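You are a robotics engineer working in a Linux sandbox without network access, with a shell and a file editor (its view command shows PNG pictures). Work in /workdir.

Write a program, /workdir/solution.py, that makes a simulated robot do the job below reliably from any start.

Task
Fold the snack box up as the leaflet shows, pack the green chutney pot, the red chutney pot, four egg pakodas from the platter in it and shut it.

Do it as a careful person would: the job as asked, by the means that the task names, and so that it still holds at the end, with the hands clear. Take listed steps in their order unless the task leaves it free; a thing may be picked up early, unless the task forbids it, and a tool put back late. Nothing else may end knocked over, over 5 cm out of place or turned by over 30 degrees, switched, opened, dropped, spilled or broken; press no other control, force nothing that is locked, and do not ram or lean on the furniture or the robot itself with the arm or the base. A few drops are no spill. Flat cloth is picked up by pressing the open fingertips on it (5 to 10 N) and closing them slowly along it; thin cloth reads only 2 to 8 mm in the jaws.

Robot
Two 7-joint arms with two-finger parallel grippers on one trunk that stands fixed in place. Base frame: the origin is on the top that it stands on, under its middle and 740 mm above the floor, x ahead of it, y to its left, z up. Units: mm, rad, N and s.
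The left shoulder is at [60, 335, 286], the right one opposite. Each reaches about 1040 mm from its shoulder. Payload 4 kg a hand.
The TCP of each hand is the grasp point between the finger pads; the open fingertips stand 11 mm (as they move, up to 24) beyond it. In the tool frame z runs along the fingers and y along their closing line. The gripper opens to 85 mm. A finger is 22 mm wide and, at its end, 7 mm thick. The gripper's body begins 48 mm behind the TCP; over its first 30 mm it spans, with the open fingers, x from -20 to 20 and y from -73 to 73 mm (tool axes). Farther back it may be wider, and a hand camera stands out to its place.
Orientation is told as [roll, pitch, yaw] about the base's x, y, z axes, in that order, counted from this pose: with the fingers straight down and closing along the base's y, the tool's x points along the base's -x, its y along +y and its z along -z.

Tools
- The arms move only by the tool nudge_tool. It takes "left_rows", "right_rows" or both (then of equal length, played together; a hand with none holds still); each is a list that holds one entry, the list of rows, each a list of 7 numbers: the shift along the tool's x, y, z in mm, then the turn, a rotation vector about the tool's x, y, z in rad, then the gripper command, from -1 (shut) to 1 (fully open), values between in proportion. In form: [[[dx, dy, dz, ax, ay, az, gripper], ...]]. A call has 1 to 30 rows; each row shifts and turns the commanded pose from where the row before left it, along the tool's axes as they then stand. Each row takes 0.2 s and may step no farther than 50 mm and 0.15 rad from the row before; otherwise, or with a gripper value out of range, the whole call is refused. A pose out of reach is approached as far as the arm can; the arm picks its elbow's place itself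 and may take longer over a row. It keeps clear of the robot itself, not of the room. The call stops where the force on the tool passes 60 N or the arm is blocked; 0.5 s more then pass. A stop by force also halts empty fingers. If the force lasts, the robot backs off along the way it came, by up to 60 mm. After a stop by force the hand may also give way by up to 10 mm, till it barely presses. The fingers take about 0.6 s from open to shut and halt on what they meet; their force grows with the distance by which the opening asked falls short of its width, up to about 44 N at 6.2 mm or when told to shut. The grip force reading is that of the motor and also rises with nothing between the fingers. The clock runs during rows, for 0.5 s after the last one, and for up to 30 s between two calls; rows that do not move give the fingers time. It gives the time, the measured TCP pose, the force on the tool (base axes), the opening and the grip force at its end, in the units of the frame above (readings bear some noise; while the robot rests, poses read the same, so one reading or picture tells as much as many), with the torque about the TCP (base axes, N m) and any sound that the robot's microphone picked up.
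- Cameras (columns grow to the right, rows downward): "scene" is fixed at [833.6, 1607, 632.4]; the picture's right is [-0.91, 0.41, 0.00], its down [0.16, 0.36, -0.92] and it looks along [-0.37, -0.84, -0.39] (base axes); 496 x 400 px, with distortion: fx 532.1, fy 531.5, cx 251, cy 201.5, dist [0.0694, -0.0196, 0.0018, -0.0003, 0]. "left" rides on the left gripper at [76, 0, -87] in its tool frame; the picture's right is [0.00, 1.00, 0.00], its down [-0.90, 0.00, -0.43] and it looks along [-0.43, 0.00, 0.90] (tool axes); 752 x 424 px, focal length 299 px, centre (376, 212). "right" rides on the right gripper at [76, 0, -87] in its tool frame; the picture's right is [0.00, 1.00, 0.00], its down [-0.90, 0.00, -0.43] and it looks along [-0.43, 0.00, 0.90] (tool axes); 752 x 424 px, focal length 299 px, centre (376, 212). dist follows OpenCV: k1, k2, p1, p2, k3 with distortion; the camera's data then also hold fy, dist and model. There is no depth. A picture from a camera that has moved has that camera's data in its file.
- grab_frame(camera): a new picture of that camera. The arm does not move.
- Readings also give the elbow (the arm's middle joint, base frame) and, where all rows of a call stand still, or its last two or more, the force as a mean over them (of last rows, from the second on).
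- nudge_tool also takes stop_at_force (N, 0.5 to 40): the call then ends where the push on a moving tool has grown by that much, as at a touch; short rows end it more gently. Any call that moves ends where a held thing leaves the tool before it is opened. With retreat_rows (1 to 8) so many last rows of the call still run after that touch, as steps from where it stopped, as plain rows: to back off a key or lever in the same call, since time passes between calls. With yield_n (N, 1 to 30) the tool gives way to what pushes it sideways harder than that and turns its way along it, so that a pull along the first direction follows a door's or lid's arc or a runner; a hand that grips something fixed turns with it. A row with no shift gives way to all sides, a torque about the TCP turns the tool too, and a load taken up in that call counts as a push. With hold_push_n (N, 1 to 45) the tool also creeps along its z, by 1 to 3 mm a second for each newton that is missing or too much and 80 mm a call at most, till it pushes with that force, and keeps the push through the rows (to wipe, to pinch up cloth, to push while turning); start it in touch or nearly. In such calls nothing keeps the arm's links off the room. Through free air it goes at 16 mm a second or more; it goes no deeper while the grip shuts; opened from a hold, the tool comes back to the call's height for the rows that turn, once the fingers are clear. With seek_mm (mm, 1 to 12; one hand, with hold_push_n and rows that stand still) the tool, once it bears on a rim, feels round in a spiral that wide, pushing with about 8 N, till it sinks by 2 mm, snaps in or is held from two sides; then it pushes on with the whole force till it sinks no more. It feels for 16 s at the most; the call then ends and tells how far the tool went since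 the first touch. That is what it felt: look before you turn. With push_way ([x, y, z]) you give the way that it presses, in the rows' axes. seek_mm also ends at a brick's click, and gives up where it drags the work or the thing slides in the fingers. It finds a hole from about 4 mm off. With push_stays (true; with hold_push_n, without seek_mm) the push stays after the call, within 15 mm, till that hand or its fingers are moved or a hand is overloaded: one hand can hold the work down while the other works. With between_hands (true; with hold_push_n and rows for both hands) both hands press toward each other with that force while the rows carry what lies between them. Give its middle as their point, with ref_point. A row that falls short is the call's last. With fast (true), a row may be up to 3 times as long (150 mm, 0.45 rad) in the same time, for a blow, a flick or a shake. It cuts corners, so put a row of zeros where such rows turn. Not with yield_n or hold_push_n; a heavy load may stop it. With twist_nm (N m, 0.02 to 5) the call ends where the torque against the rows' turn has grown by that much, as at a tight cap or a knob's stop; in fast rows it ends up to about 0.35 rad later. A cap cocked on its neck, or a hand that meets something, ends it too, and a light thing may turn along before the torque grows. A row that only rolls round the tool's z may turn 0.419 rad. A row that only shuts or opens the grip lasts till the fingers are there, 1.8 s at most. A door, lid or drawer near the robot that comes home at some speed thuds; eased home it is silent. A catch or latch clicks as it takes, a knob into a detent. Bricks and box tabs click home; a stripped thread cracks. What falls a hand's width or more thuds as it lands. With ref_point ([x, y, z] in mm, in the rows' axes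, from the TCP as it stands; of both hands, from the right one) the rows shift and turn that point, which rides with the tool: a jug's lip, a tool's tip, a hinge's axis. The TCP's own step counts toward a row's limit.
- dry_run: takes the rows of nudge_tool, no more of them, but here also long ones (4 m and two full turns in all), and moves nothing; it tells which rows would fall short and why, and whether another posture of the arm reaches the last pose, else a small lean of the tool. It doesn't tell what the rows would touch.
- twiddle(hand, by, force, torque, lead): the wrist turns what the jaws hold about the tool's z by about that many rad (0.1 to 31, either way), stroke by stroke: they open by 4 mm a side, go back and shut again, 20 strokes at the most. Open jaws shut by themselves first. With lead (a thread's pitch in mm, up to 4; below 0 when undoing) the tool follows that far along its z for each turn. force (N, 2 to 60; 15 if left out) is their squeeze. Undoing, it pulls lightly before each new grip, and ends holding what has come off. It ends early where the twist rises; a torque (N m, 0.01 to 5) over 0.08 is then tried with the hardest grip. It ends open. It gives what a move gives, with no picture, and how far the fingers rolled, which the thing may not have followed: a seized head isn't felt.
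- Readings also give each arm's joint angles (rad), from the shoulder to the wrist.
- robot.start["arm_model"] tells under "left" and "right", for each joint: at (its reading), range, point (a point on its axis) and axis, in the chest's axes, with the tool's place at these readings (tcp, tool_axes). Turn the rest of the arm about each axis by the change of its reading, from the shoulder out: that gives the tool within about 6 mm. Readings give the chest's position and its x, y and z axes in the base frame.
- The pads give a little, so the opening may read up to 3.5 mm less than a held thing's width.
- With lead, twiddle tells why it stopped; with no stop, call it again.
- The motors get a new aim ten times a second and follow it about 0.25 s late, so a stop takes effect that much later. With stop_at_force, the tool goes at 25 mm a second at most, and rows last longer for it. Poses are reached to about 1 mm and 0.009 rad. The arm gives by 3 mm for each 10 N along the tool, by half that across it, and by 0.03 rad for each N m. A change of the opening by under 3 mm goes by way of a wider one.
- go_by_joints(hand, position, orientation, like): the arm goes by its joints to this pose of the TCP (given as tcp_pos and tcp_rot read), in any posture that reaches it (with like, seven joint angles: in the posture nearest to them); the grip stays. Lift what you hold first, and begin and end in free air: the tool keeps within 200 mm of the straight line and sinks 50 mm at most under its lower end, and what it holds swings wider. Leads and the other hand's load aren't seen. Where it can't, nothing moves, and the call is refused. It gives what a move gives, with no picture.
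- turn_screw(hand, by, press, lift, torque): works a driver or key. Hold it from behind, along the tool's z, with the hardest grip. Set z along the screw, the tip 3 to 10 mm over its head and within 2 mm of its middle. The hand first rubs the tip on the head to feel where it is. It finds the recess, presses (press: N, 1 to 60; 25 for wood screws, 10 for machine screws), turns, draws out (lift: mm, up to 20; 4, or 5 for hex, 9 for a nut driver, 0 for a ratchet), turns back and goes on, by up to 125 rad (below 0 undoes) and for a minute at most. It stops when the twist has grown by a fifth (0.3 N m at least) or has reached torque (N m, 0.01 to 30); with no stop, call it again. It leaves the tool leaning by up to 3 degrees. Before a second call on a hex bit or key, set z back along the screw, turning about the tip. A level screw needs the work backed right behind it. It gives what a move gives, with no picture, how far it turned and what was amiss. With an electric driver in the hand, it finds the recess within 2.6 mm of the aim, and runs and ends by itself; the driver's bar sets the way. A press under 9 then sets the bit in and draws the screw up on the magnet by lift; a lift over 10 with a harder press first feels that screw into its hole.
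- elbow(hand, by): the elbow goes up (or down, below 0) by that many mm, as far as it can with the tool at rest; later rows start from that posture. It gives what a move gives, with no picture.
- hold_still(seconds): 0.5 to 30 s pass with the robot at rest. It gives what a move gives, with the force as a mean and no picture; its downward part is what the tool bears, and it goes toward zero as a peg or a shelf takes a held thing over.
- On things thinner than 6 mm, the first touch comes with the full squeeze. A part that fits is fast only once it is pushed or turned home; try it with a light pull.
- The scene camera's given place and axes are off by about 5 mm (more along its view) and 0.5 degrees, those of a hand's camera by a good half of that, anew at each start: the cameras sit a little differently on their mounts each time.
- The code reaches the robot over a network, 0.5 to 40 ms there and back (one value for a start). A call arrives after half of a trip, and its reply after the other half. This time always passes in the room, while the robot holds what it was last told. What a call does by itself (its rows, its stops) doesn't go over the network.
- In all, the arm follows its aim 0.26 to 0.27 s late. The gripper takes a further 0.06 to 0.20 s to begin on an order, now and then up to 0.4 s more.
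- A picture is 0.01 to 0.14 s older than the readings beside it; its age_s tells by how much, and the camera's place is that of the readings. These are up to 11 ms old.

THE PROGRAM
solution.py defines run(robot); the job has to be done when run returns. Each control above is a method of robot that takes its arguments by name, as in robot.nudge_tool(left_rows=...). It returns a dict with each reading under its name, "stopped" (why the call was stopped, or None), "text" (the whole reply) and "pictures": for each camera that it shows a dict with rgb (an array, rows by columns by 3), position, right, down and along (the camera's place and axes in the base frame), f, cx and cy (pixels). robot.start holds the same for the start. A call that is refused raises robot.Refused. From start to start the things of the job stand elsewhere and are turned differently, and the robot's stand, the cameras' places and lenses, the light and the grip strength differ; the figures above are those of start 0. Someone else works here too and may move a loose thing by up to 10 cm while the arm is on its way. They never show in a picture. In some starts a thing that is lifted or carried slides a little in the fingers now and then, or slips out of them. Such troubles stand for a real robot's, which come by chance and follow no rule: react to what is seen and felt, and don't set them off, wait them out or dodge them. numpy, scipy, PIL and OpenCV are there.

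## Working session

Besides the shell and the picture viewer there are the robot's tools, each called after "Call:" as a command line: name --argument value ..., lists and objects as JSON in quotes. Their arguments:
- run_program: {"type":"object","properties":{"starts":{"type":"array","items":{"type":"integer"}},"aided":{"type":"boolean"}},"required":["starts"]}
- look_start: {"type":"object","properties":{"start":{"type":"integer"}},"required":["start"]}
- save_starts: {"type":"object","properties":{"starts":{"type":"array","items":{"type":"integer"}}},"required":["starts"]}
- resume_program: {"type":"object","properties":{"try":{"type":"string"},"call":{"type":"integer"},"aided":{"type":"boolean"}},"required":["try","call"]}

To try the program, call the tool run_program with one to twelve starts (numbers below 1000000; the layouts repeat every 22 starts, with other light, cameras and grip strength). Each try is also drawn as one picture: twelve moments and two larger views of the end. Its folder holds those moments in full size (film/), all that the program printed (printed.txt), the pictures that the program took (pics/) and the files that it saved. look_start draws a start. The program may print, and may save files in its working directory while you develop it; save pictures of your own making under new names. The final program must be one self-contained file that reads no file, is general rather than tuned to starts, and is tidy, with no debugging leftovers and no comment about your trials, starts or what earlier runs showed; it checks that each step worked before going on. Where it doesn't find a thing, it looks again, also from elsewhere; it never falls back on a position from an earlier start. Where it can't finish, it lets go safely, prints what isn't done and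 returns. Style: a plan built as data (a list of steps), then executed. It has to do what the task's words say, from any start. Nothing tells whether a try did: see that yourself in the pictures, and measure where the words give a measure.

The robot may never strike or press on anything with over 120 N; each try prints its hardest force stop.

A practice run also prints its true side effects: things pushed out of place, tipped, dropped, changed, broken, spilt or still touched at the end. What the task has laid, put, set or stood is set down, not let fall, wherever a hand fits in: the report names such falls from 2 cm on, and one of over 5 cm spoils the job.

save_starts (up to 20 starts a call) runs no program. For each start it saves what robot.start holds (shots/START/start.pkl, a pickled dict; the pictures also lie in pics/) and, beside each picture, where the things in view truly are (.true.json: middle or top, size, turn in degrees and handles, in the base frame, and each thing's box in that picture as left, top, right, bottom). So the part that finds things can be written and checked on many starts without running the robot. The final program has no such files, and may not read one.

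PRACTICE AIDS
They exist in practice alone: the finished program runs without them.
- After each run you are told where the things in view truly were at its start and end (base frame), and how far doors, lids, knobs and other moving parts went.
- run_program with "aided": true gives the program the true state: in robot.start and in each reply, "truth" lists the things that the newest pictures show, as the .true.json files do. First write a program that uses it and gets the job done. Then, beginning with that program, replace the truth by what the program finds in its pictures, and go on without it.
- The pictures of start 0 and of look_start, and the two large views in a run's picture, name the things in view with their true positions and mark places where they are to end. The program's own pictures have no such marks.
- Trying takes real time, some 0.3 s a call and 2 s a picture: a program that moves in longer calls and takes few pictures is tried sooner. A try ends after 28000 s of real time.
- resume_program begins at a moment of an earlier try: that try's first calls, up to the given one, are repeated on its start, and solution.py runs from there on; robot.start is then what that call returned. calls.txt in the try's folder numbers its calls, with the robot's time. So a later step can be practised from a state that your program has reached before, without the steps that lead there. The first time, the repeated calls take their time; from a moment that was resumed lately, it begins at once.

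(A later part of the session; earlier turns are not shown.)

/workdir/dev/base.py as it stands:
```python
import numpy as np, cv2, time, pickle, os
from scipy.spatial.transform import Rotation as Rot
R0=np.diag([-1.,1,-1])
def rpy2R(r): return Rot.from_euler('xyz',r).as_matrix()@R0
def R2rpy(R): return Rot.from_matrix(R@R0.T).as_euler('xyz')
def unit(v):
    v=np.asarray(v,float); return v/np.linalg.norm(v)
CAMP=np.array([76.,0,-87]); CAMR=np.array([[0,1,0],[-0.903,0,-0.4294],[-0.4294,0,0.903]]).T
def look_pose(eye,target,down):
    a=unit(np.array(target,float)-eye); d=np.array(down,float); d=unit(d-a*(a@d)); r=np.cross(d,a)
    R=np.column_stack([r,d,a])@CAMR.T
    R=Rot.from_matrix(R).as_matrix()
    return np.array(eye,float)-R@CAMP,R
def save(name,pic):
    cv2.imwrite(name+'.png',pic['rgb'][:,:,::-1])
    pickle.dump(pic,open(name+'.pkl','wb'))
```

View /workdir/dev/leaf2.png

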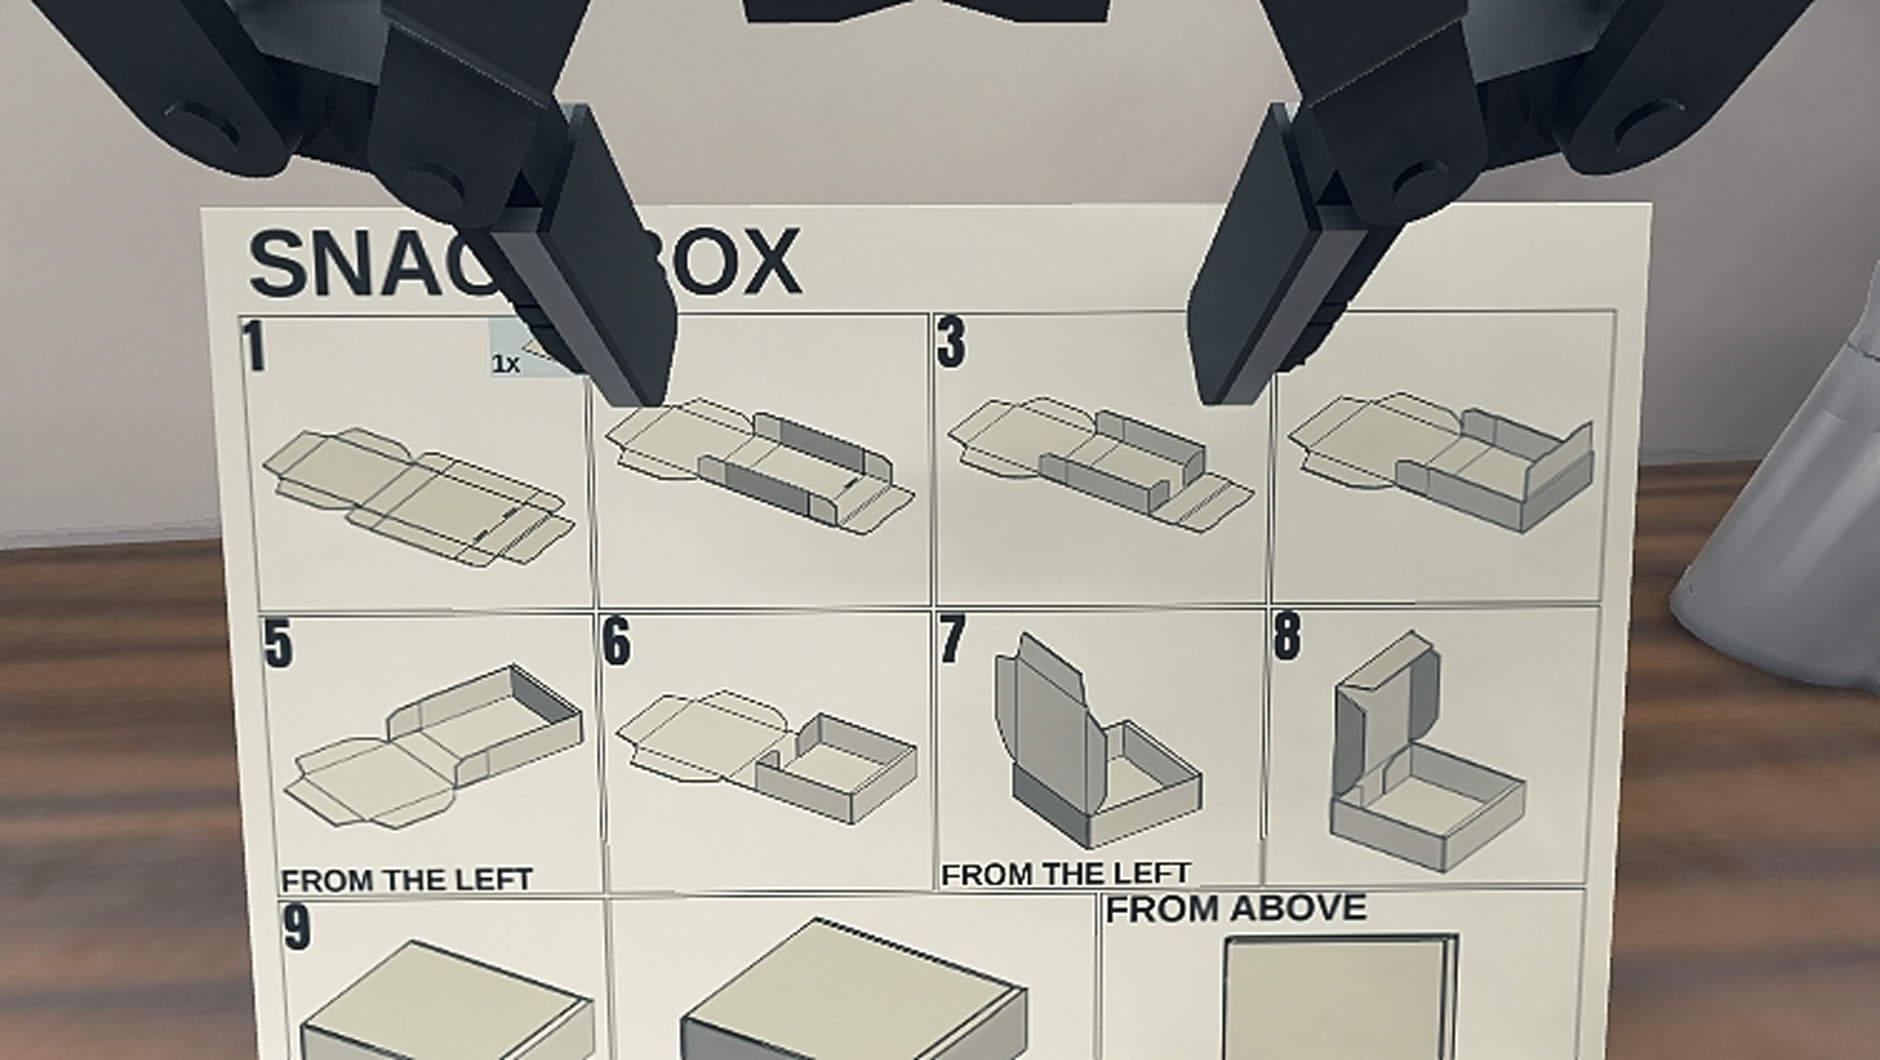

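View /workdir/dev/box.png

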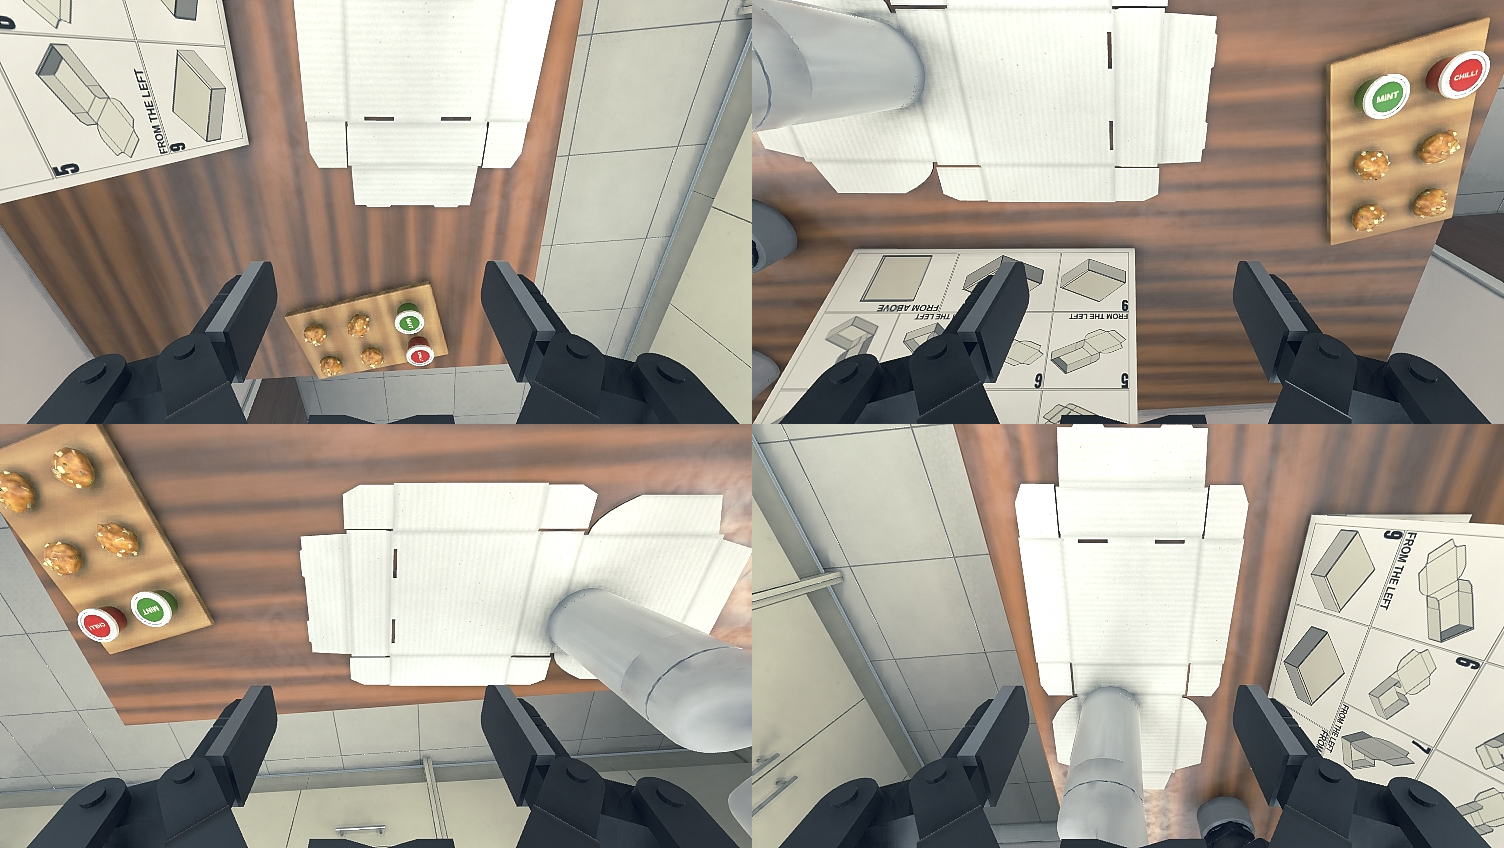

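View /workdir/dev/leaf4.png

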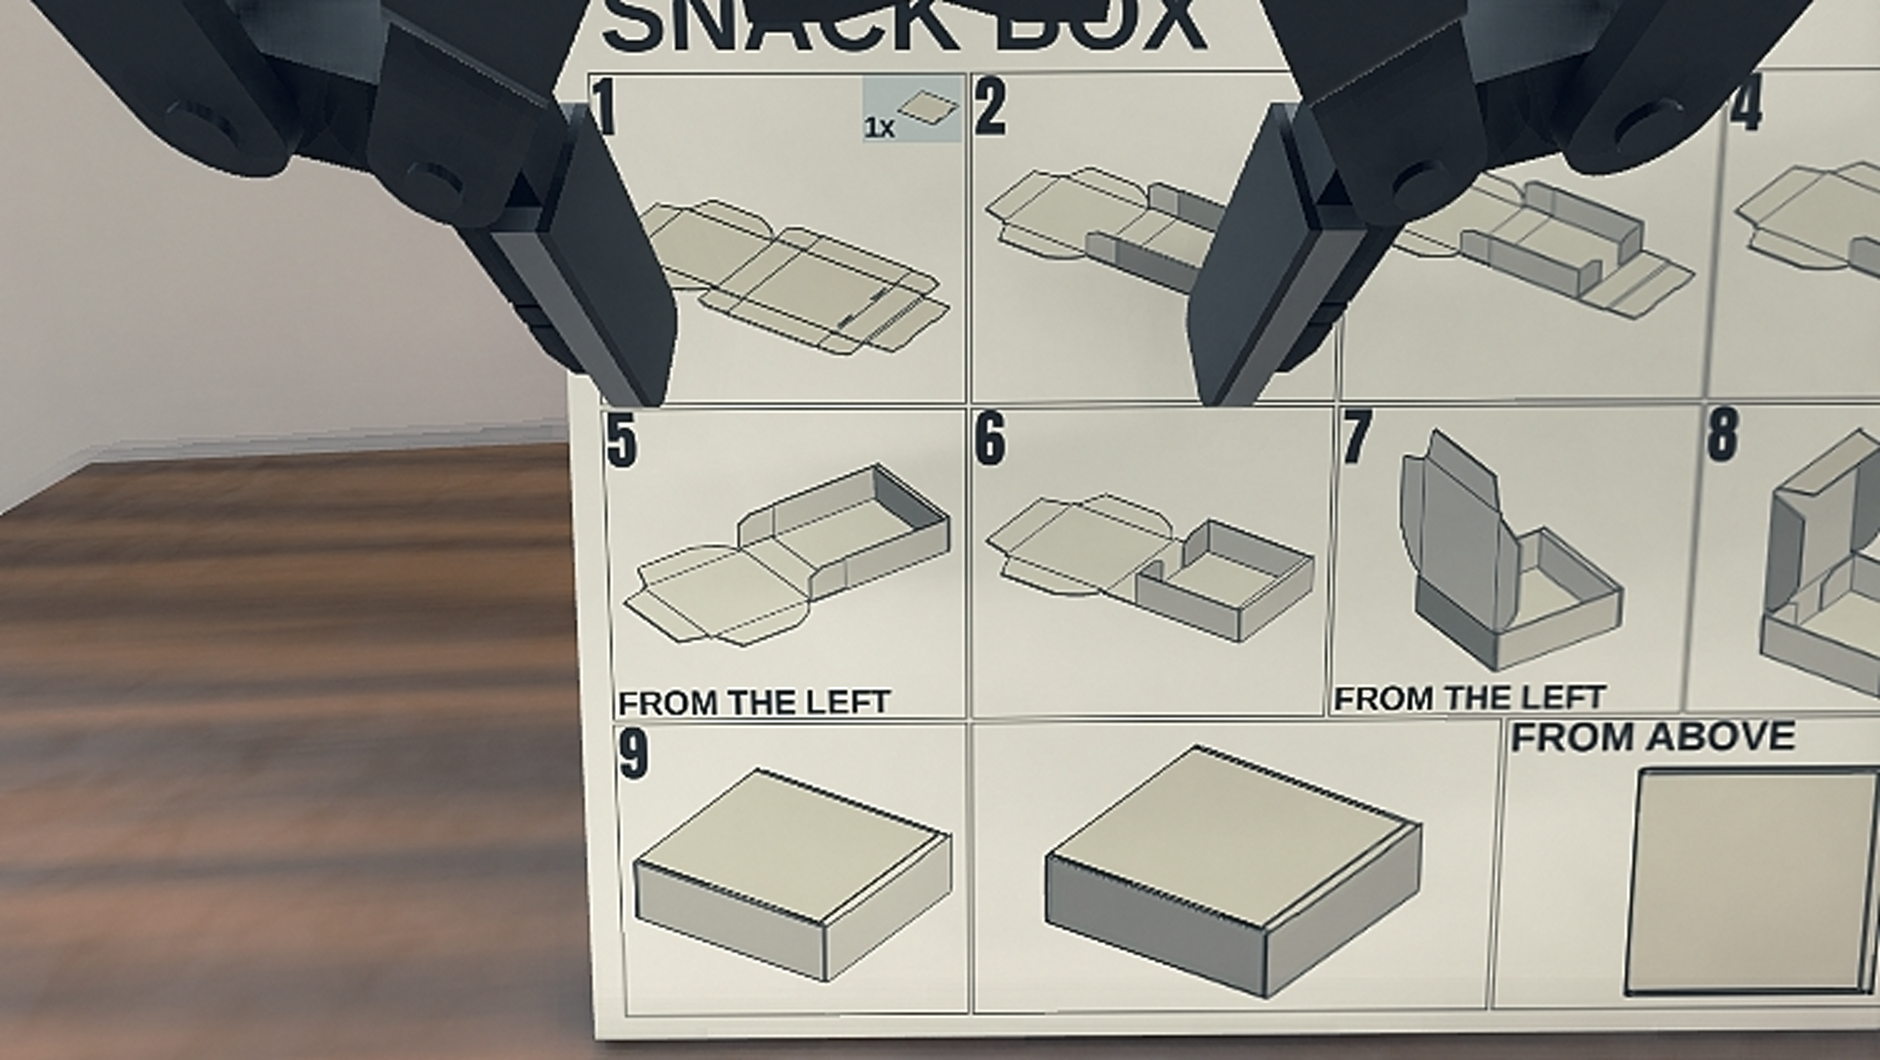

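View /workdir/dev/leaf3.png

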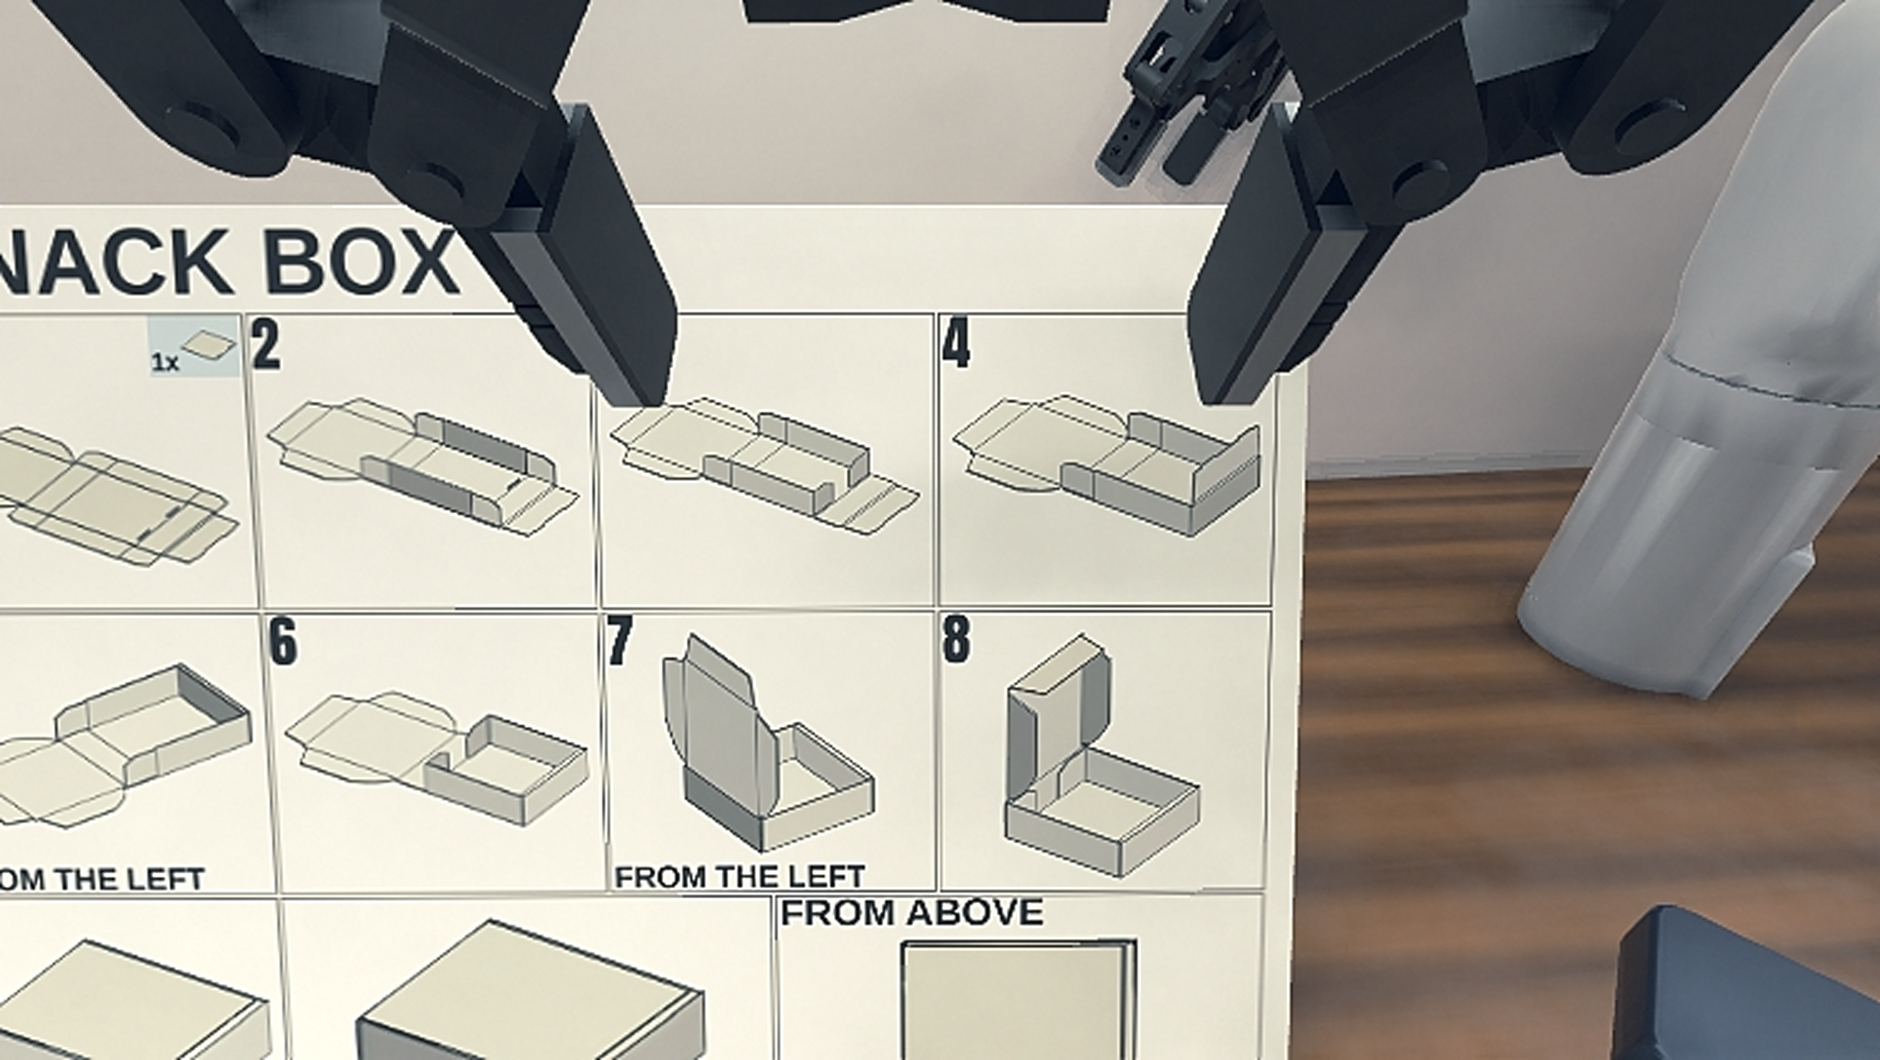

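View /workdir/runs/004_start0/film.png

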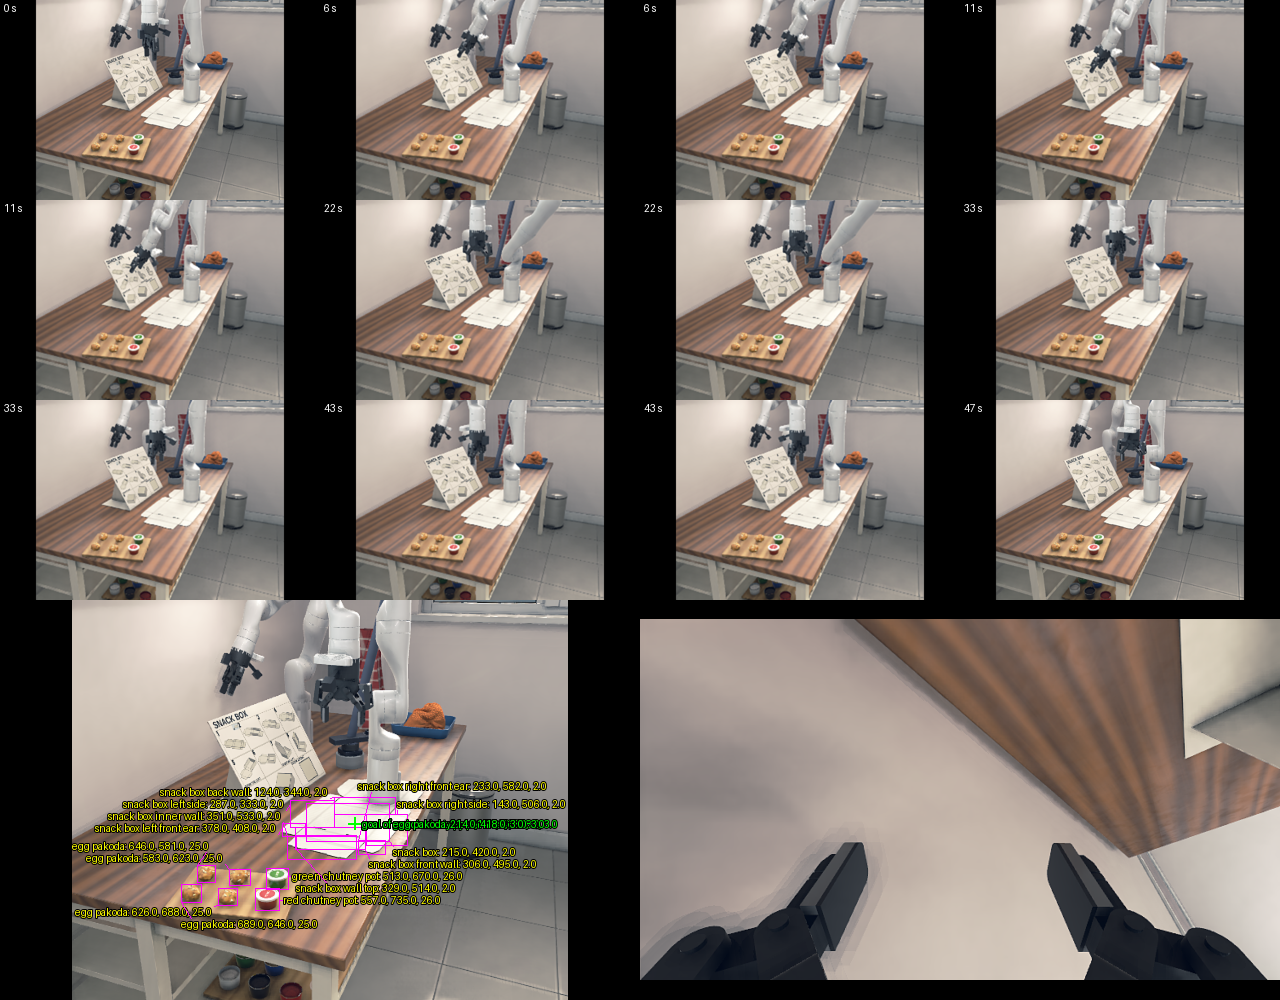

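```bash
cd /workdir; cat > dev/s2.py <<'E'
import pickle,json,numpy as np,cv2,collections
acc=collections.defaultdict(list)
for s in list(range(22)):
    th={}
    for c in ['scene','left','right']:
        t=json.load(open(f'shots/{s}/pics/000_{c}.true.json'))
        for x in t['things']: th[x['name']]=x
    b=th['snack box']; c=np.array(b['centre']); 
    y=np.radians(b['yaw']-90)
    if 'snack box inner wall' in th:
        d=np.array(th['snack box inner wall']['centre'])-c; y=np.arctan2(d[1],d[0])
    M=np.array([[np.cos(y),np.sin(y),0],[-np.sin(y),np.cos(y),0],[0,0,1]]); c[2]=0
    for n,x in th.items():
        if 'moves' in x:
            acc[n].append(np.concatenate([M@(np.array(x['centre'])-c),M@(np.array(x['pivot'])-c),M@np.array(x['axis']),M@(np.array(x['handles'][0])-c) if 'handles' in x else [0,0,0],x['shut_open']]))
np.set_printoptions(precision=1,suppress=True,linewidth=200)
for n,a in acc.items(): print(n.ljust(30),len(a),np.mean(a,0))
E
python3 dev/s2.py
cat >> dev/base.py <<'E'
def project(pic,P):
    P=np.asarray(P,float); d=P-np.asarray(pic['position'])
    z=d@np.asarray(pic['along']); zz=np.where(z>1e-3,z,np.nan)
    x=d@np.asarray(pic['right'])/zz; y=d@np.asarray(pic['down'])/zz
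    if 'dist' in pic:
        k1,k2,p1,p2,k3=pic['dist']; r2=x*x+y*y; g=1+k1*r2+k2*r2**2+k3*r2**3
        bad=r2>1.2
        x,y=x*g+2*p1*x*y+p2*(r2+2*x*x), y*g+p1*(r2+2*y*y)+2*p2*x*y
        x=np.where(bad,np.nan,x)
    return np.stack([pic['cx']+pic['f']*x,pic['cy']+pic.get('fy',pic['f'])*y],-1)
def rectify(pic,origin,ex,ey,w,h):
    i,j=np.meshgrid(np.arange(w),np.arange(h))
    P=np.asarray(origin,float)+i[...,None]*np.asarray(ex,float)+j[...,None]*np.asarray(ey,float)
    uv=np.nan_to_num(project(pic,P),nan=-99).astype(np.float32)
    return cv2.remap(pic['rgb'],uv[...,0]-0.5,uv[...,1]-0.5,cv2.INTER_CUBIC)
E
cat > dev/s3.py <<'E'
from base import *
ims=[]
for s in range(22):
    d=pickle.load(open(f'../shots/{s}/start.pkl','rb'))
    k=4
    a=rectify(d['pictures']['scene'],(1000,1100,0),(0,-k,0),(-k,0,0),450,350)[:,:,::-1].copy()
    f=lambda x,y:(int((1100-y)/k),int((1000-x)/k))
    for p in [(60,330),(60,-330),(0,0)]: cv2.circle(a,f(*p),int(46/k),(0,0,255),1)
    cv2.circle(a,f(60,-335),int(730/k),(0,255,0),1)
    cv2.circle(a,f(60,335),int(730/k),(255,0,0),1)
    cv2.circle(a,f(60,335),int(200/k),(255,0,0),1)
    cv2.putText(a,str(s),(5,25),0,0.9,(0,0,255),2)
    ims.append(a)
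ims+=[ims[0]*0]*2
for k in range(2):
    a=ims[k*12:k*12+12]
    cv2.imwrite(f'top{k}.png',np.vstack([np.hstack(a[i*4:i*4+4]) for i in range(3)]))
y=np.radians(40); u=np.array([np.cos(y),np.sin(y),0]); v=np.array([-np.sin(y),np.cos(y),0]); c=np.array([215,420,3.])
o=[]
for k in (1,2):
    p=pickle.load(open(f'../runs/004_start0/box{k}.pkl','rb'))
    a=rectify(p,c-400*u+160*v,u/2.5,-v/2.5,1600,800)[:,:,::-1].copy()
    a=(255*(a/255.)**2.5).astype(np.uint8)
    for x in range(-400,240,20): cv2.line(a,(int((x+400)*2.5),0),(int((x+400)*2.5),15),(0,255,255)); cv2.putText(a,str(x),(int((x+400)*2.5)-15,28),0,0.35,(0,255,255))
    for x in range(-140,160,20): cv2.line(a,(0,int((160-x)*2.5)),(15,int((160-x)*2.5)),(0,255,255)); cv2.putText(a,str(x),(18,int((160-x)*2.5)+3),0,0.35,(0,255,255))
    o.append(a)
cv2.imwrite('blank.png',np.vstack(o))
E
cd dev; python3 s3.py
```

```text
snack box inner wall           22 [177.6  -0.    2.  151.3   0.1   2.   -0.   -1.    0.  195.6   0.1   2.   90.    0. ]
snack box wall top             22 [148.    0.1   2.  144.5   0.1   2.   -0.   -1.    0.    0.    0.    0.   90.    0. ]
snack box front wall           22 [118.3   0.1   2.   91.4   0.1   2.   -0.   -1.    0.    0.    0.    0.   90.    0. ]
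snack box left front ear       21 [ 117.3 -113.     2.    88.  -113.6    2.    -0.    -1.     0.   140.1 -102.3    2.    90.     0. ]
snack box right front ear      20 [117.4 113.2   2.   88.1 113.9   2.   -0.   -1.    0.  140.2 108.9   2.   90.    0. ]
snack box left side            20 [  -0.2 -113.     2.    -0.1  -86.4    2.    -1.     0.     0.     0.     0.     0.    90.     0. ]
snack box right side           11 [ -0.2 113.2   2.   -0.1  86.7   2.    1.    0.    0.    0.    0.    0.   90.    0. ]
snack box left back ear        1 [-117.7 -112.5    2.   -88.1 -113.5    2.     0.     1.     0.  -140.9 -101.3    2.    90.     0. ]
```

View /workdir/dev/top0.png

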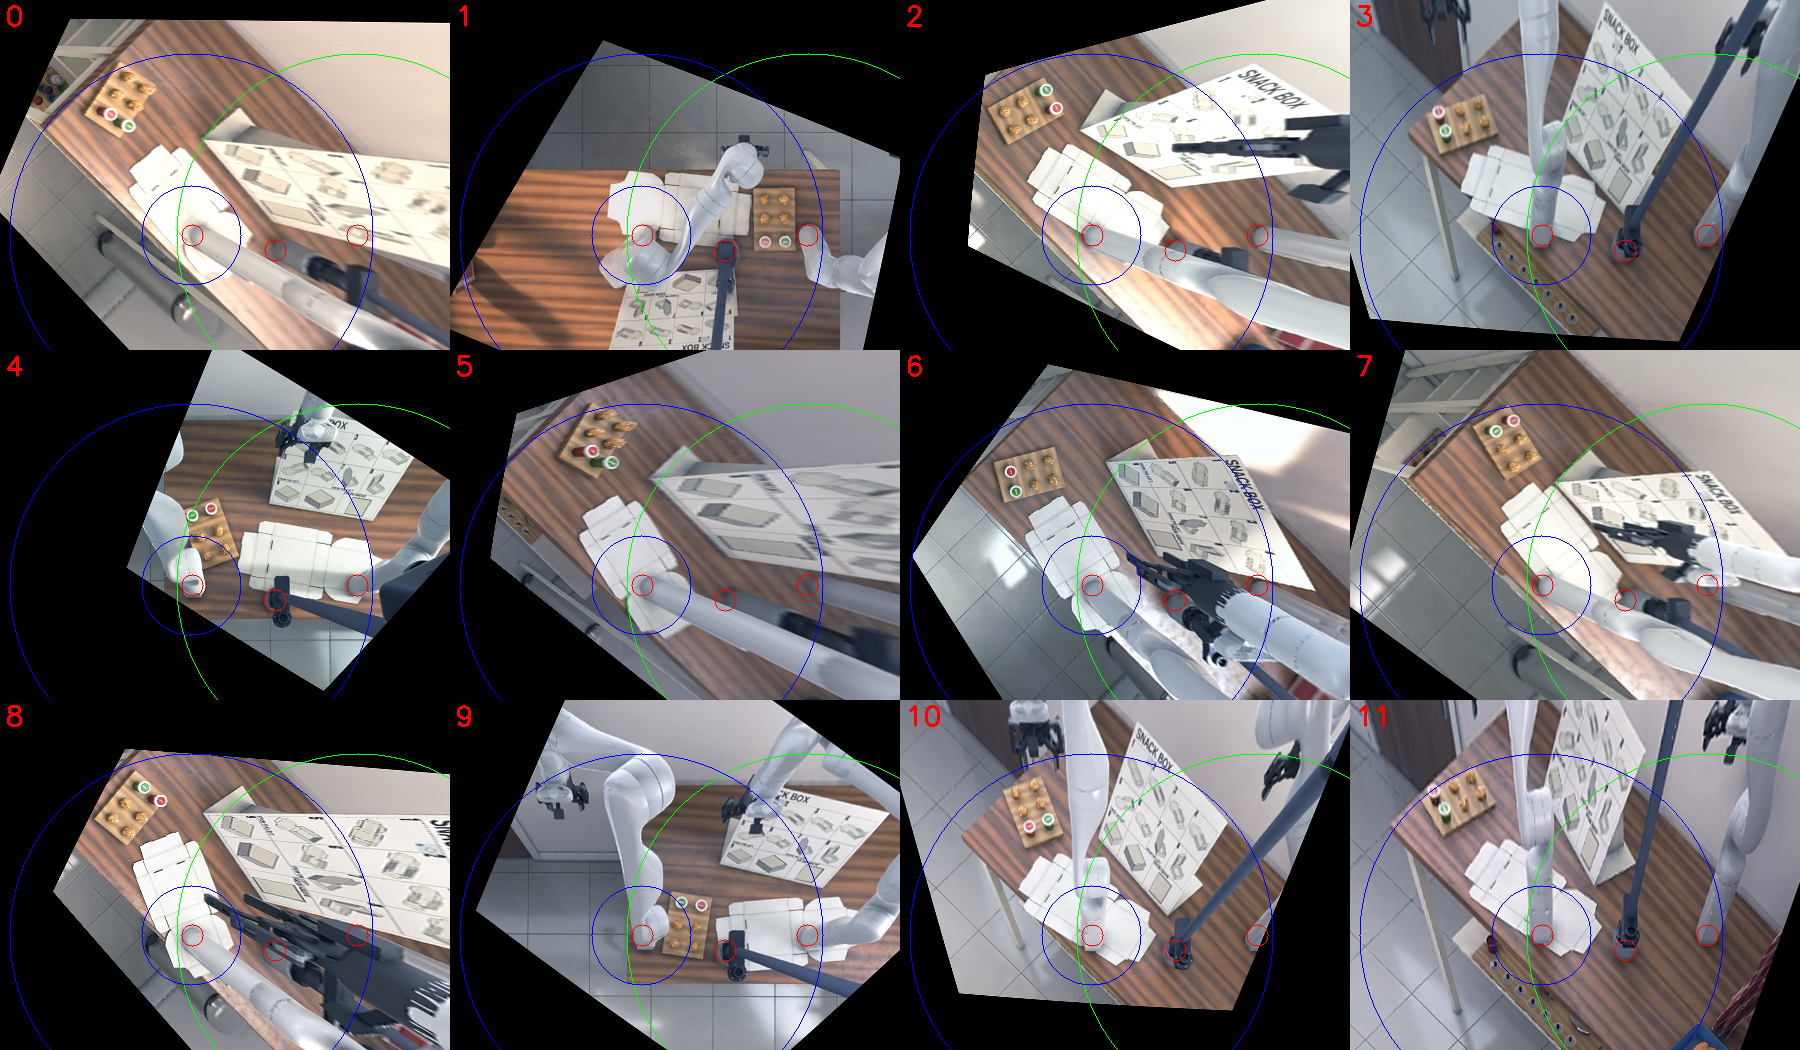

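View /workdir/dev/blank.png

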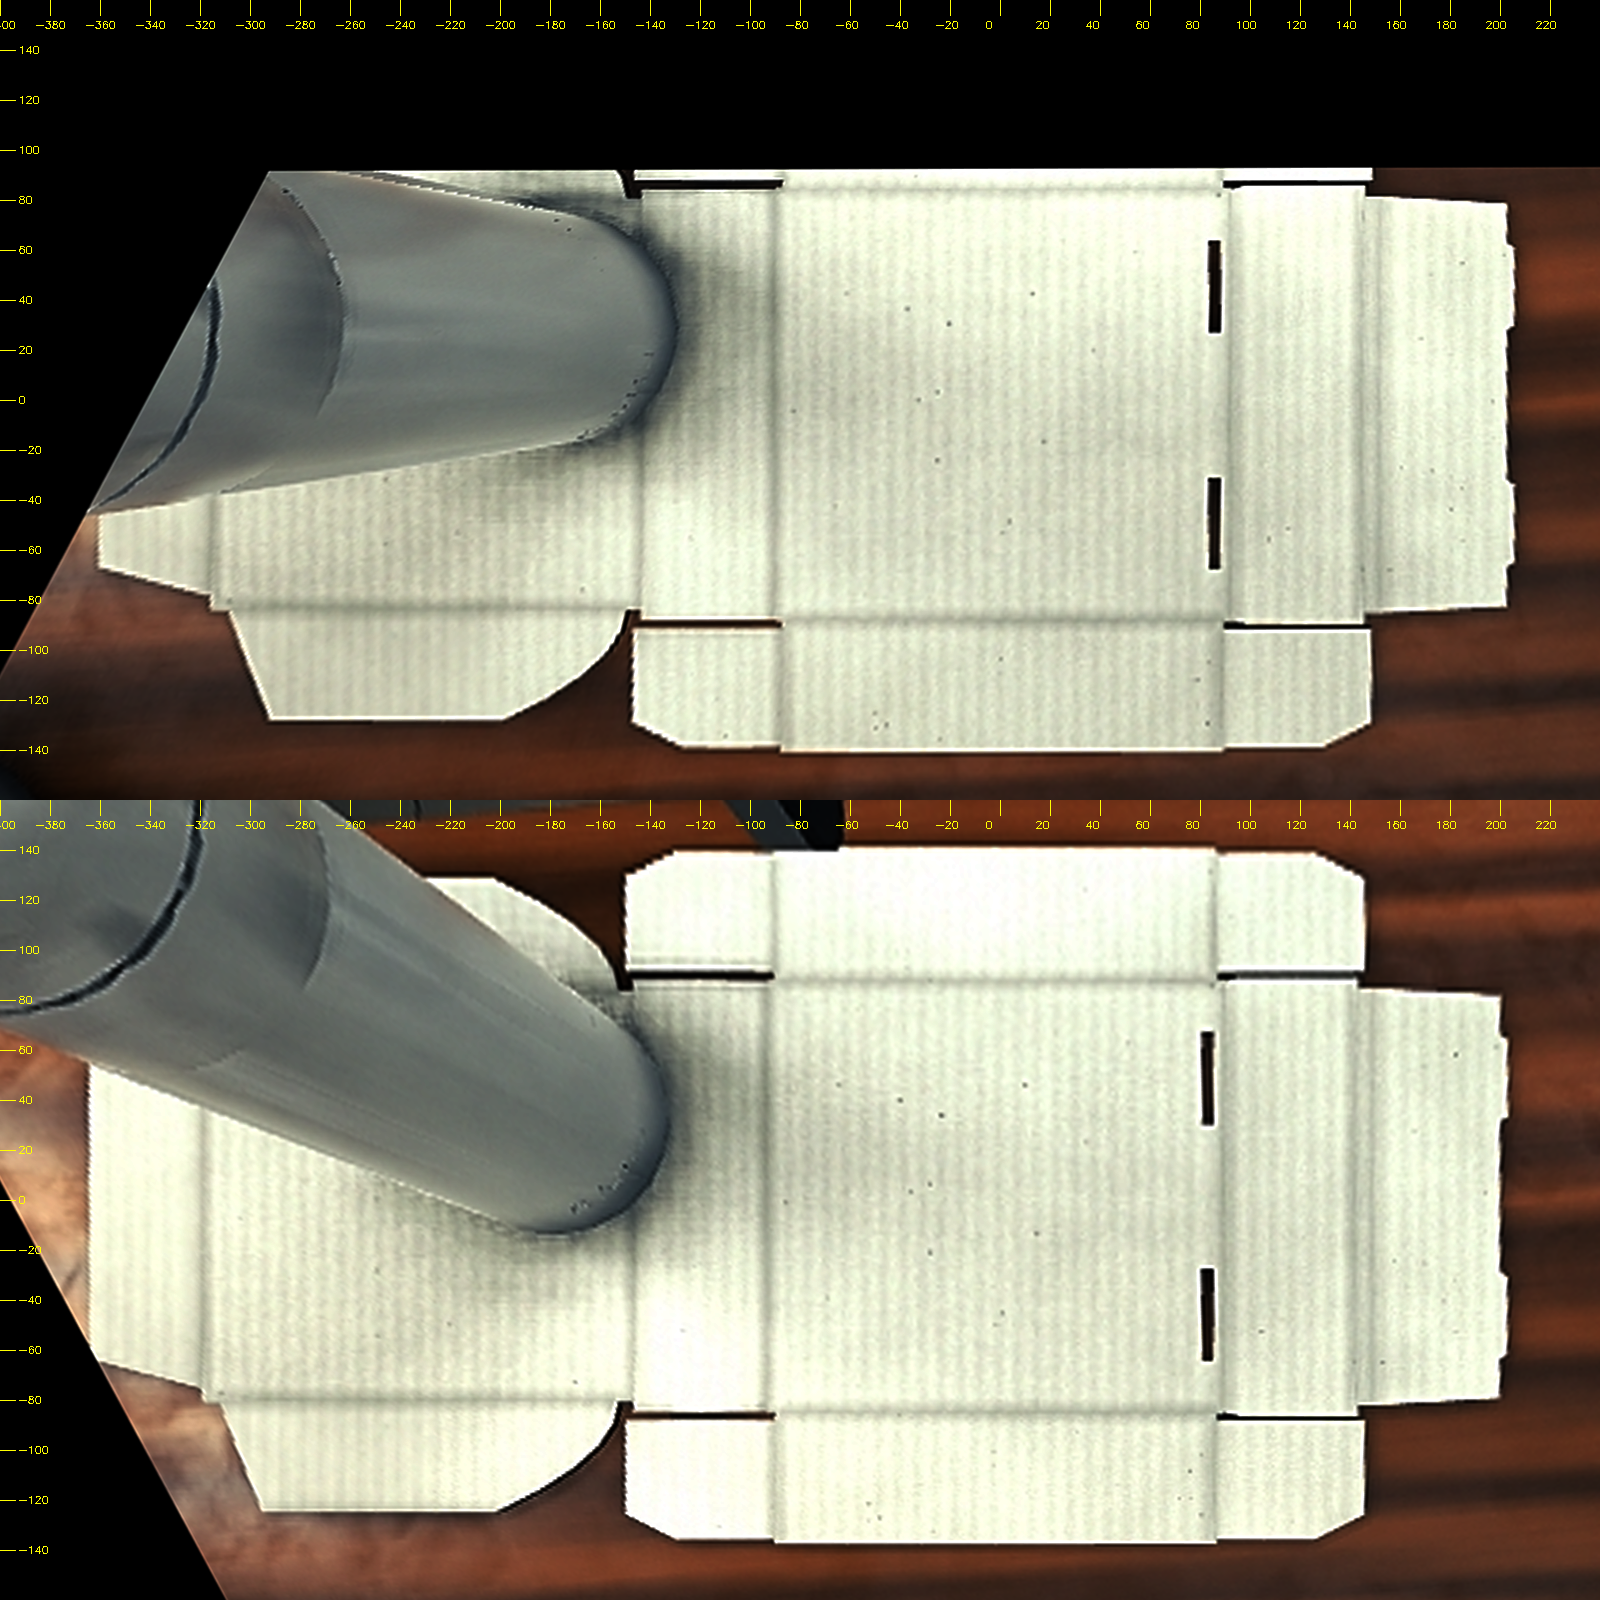

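```bash
cd /workdir; cat >> dev/base.py <<'E'
np.set_printoptions(precision=1,suppress=True,linewidth=200)
def rot(axis,deg): return Rot.from_rotvec(unit(axis)*np.radians(deg)).as_matrix()
def frame(z,y):
    z=unit(z); y=np.asarray(y,float); y=unit(y-z*(z@y)); return np.column_stack([np.cross(y,z),y,z])
def gcmd(w): return float(np.clip(w/85*2-1,-1,1))
class Rig:
    def __init__(s,robot):
        s.robot=robot; s.r=dict(robot.start); s.w={}; s.cmd={}; s.truth={}; s.n=0; s.verbose=True
        if 'left_tcp_pos' not in s.r: s.r.update(robot.hold_still(seconds=0.5))
        for h in('left','right'):
            s.w[h]=85 if s.r[h+'_opening']>83 else (0 if s.r[h+'_opening']<6 else s.r[h+'_opening']); s.cmd[h]=s.pose(h)
        s.note(robot.start)
    def note(s,r):
        t=r.get('truth')
        if t:
            if isinstance(t,dict): t=t.get('things',t)
            for x in t: s.truth[x['name']]=x
    def pose(s,h): return np.array(s.r[h+'_tcp_pos'],float),rpy2R(s.r[h+'_tcp_rot'])
    def force(s,h): return np.array(s.r[h+'_ft_force'],float)
    def take(s,r,hs,tag=''):
        s.r.update({k:v for k,v in r.items() if k!='pictures'}); s.note(r)
        if s.verbose:
            for h in hs:
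                p,R=s.pose(h); e=p-s.cmd[h][0]; a=np.degrees(Rot.from_matrix(R@s.cmd[h][1].T).magnitude())
                F=s.force(h)
                if hasattr(s,'B'): p=s.B.T@(p-s.c); e=s.B.T@e; F=s.B.T@F
                print(f"{tag} t{r['clock']} {h[0]} p{p} e{e} a{a:.1f} F{F} w{r[h+'_opening']} g{r[h+'_finger_force']}",r['stopped'] or '', *[l for l in r['text'].split('\n') if not l.startswith(('left_','right_','clock','chest'))])
    def joints(s,h,p,R,like=None):
        kw={} if like is None else {'like':[float(x) for x in like]}
        r=s.robot.go_by_joints(hand=h,position=[float(x) for x in p],orientation=[float(x) for x in R2rpy(R)],**kw)
        s.cmd[h]=(np.array(p,float),R); s.take(r,[h],'J')
    def rows(s,h,way,step,turn,start=None):
        p,R=start or s.pose(h); out=[]; w=s.w[h]
        for t in way:
            q,Q=np.asarray(t[0],float),t[1]; w1=t[2] if len(t)>2 else w
            rv=Rot.from_matrix(R.T@Q).as_rotvec()
            n=max(1,int(np.ceil(max(np.linalg.norm(q-p)/step,np.linalg.norm(rv)/turn)-1e-6)))
            d=(q-p)/n
            for i in range(n):
                out.append([*map(float,R.T@d),*map(float,rv/n),gcmd(w+(w1-w)*(i+1)/n)]); R=R@Rot.from_rotvec(rv/n).as_matrix()
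            p,R,w=q,Q,w1
        return out,(p,R),w
    def move(s,h,way,step=30,turn=0.12,tag='',**kw):
        rows,end,w=s.rows(h,way,step,turn); s.cmd[h]=end; s.w[h]=w
        for i in range(0,len(rows),30):
            r=s.robot.nudge_tool(**{h+'_rows':[rows[i:i+30]]},**kw)
            if r['stopped']: break
        s.take(r,[h],tag); return r
    def to(s,h,p,R=None,w=None,**kw):
        return s.move(h,[(p,s.cmd[h][1] if R is None else R,s.w[h] if w is None else w)],**kw)
    def grip(s,h,w,n=3):
        s.w[h]=w
        r=s.robot.nudge_tool(**{h+'_rows':[[[0,0,0,0,0,0,gcmd(w)]]*n]}); s.take(r,[h],'G')
    def hold(s,t=0.5):
        s.take(s.robot.hold_still(seconds=t),['left','right'],'H')
    def pic(s,cam,name=None):
        r=s.robot.grab_frame(camera=cam); s.note(r); s.n+=1
        save(f'p{s.n:02d}_{name or ""}_{cam}',r['pictures'][cam]); s.seen=r.get('truth')
        return r['pictures'][cam]
    def setbox(s):
        b=s.truth['snack box']; y=np.radians(b['yaw']-90); s.c=np.array([*b['centre'][:2],0.]); s.B=rot([0,0,1],np.degrees(y))
    def P(s,u,v,z): return s.c+s.B@np.array([u,v,z],float)
    def D(s,u,v,z): return s.B@np.array([u,v,z],float)
    def report(s,tag=''):
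        t=s.seen or []
        if isinstance(t,dict): t=t['things']
        print('  ##',tag,' | '.join(f"{x['name'][10:]} {x['now']:.0f}" for x in t if 'now' in x),[ (x['centre'],x['yaw'],x['tilt']) for x in t if x['name']=='snack box'])
E
cat > solution.py <<'E'
import sys,os
sys.path.insert(0,'/workdir/dev')
from base import *
def run(robot):
    g=Rig(robot); g.setbox(); L='left'
    R=frame([0,0,-1],g.D(0,1,0))
    g.to(L,g.P(60,0,120),R,0)
    g.to(L,g.P(60,0,40))
    g.to(L,g.P(60,0,0),stop_at_force=3,step=3)
    g.hold(); g.hold(2)
    p=g.pose(L)[0]
    g.to(L,p-[0,0,1]); g.hold(); g.grip(L,0); g.grip(L,0)
    p=g.pose(L)[0]
    g.to(L,p-[0,0,1]); g.hold()
    g.pic('scene'); g.report()
    for i in range(4):
        p=g.pose(L)[0]
        t=time.time()
        g.to(L,p+g.D(20,0,0),step=5,hold_push_n=5); print(time.time()-t)
    g.pic('scene'); g.report()
    g.to(L,g.pose(L)[0]+[0,0,100])
    g.pic('scene'); g.report()
E
```

```text
(no output)
```

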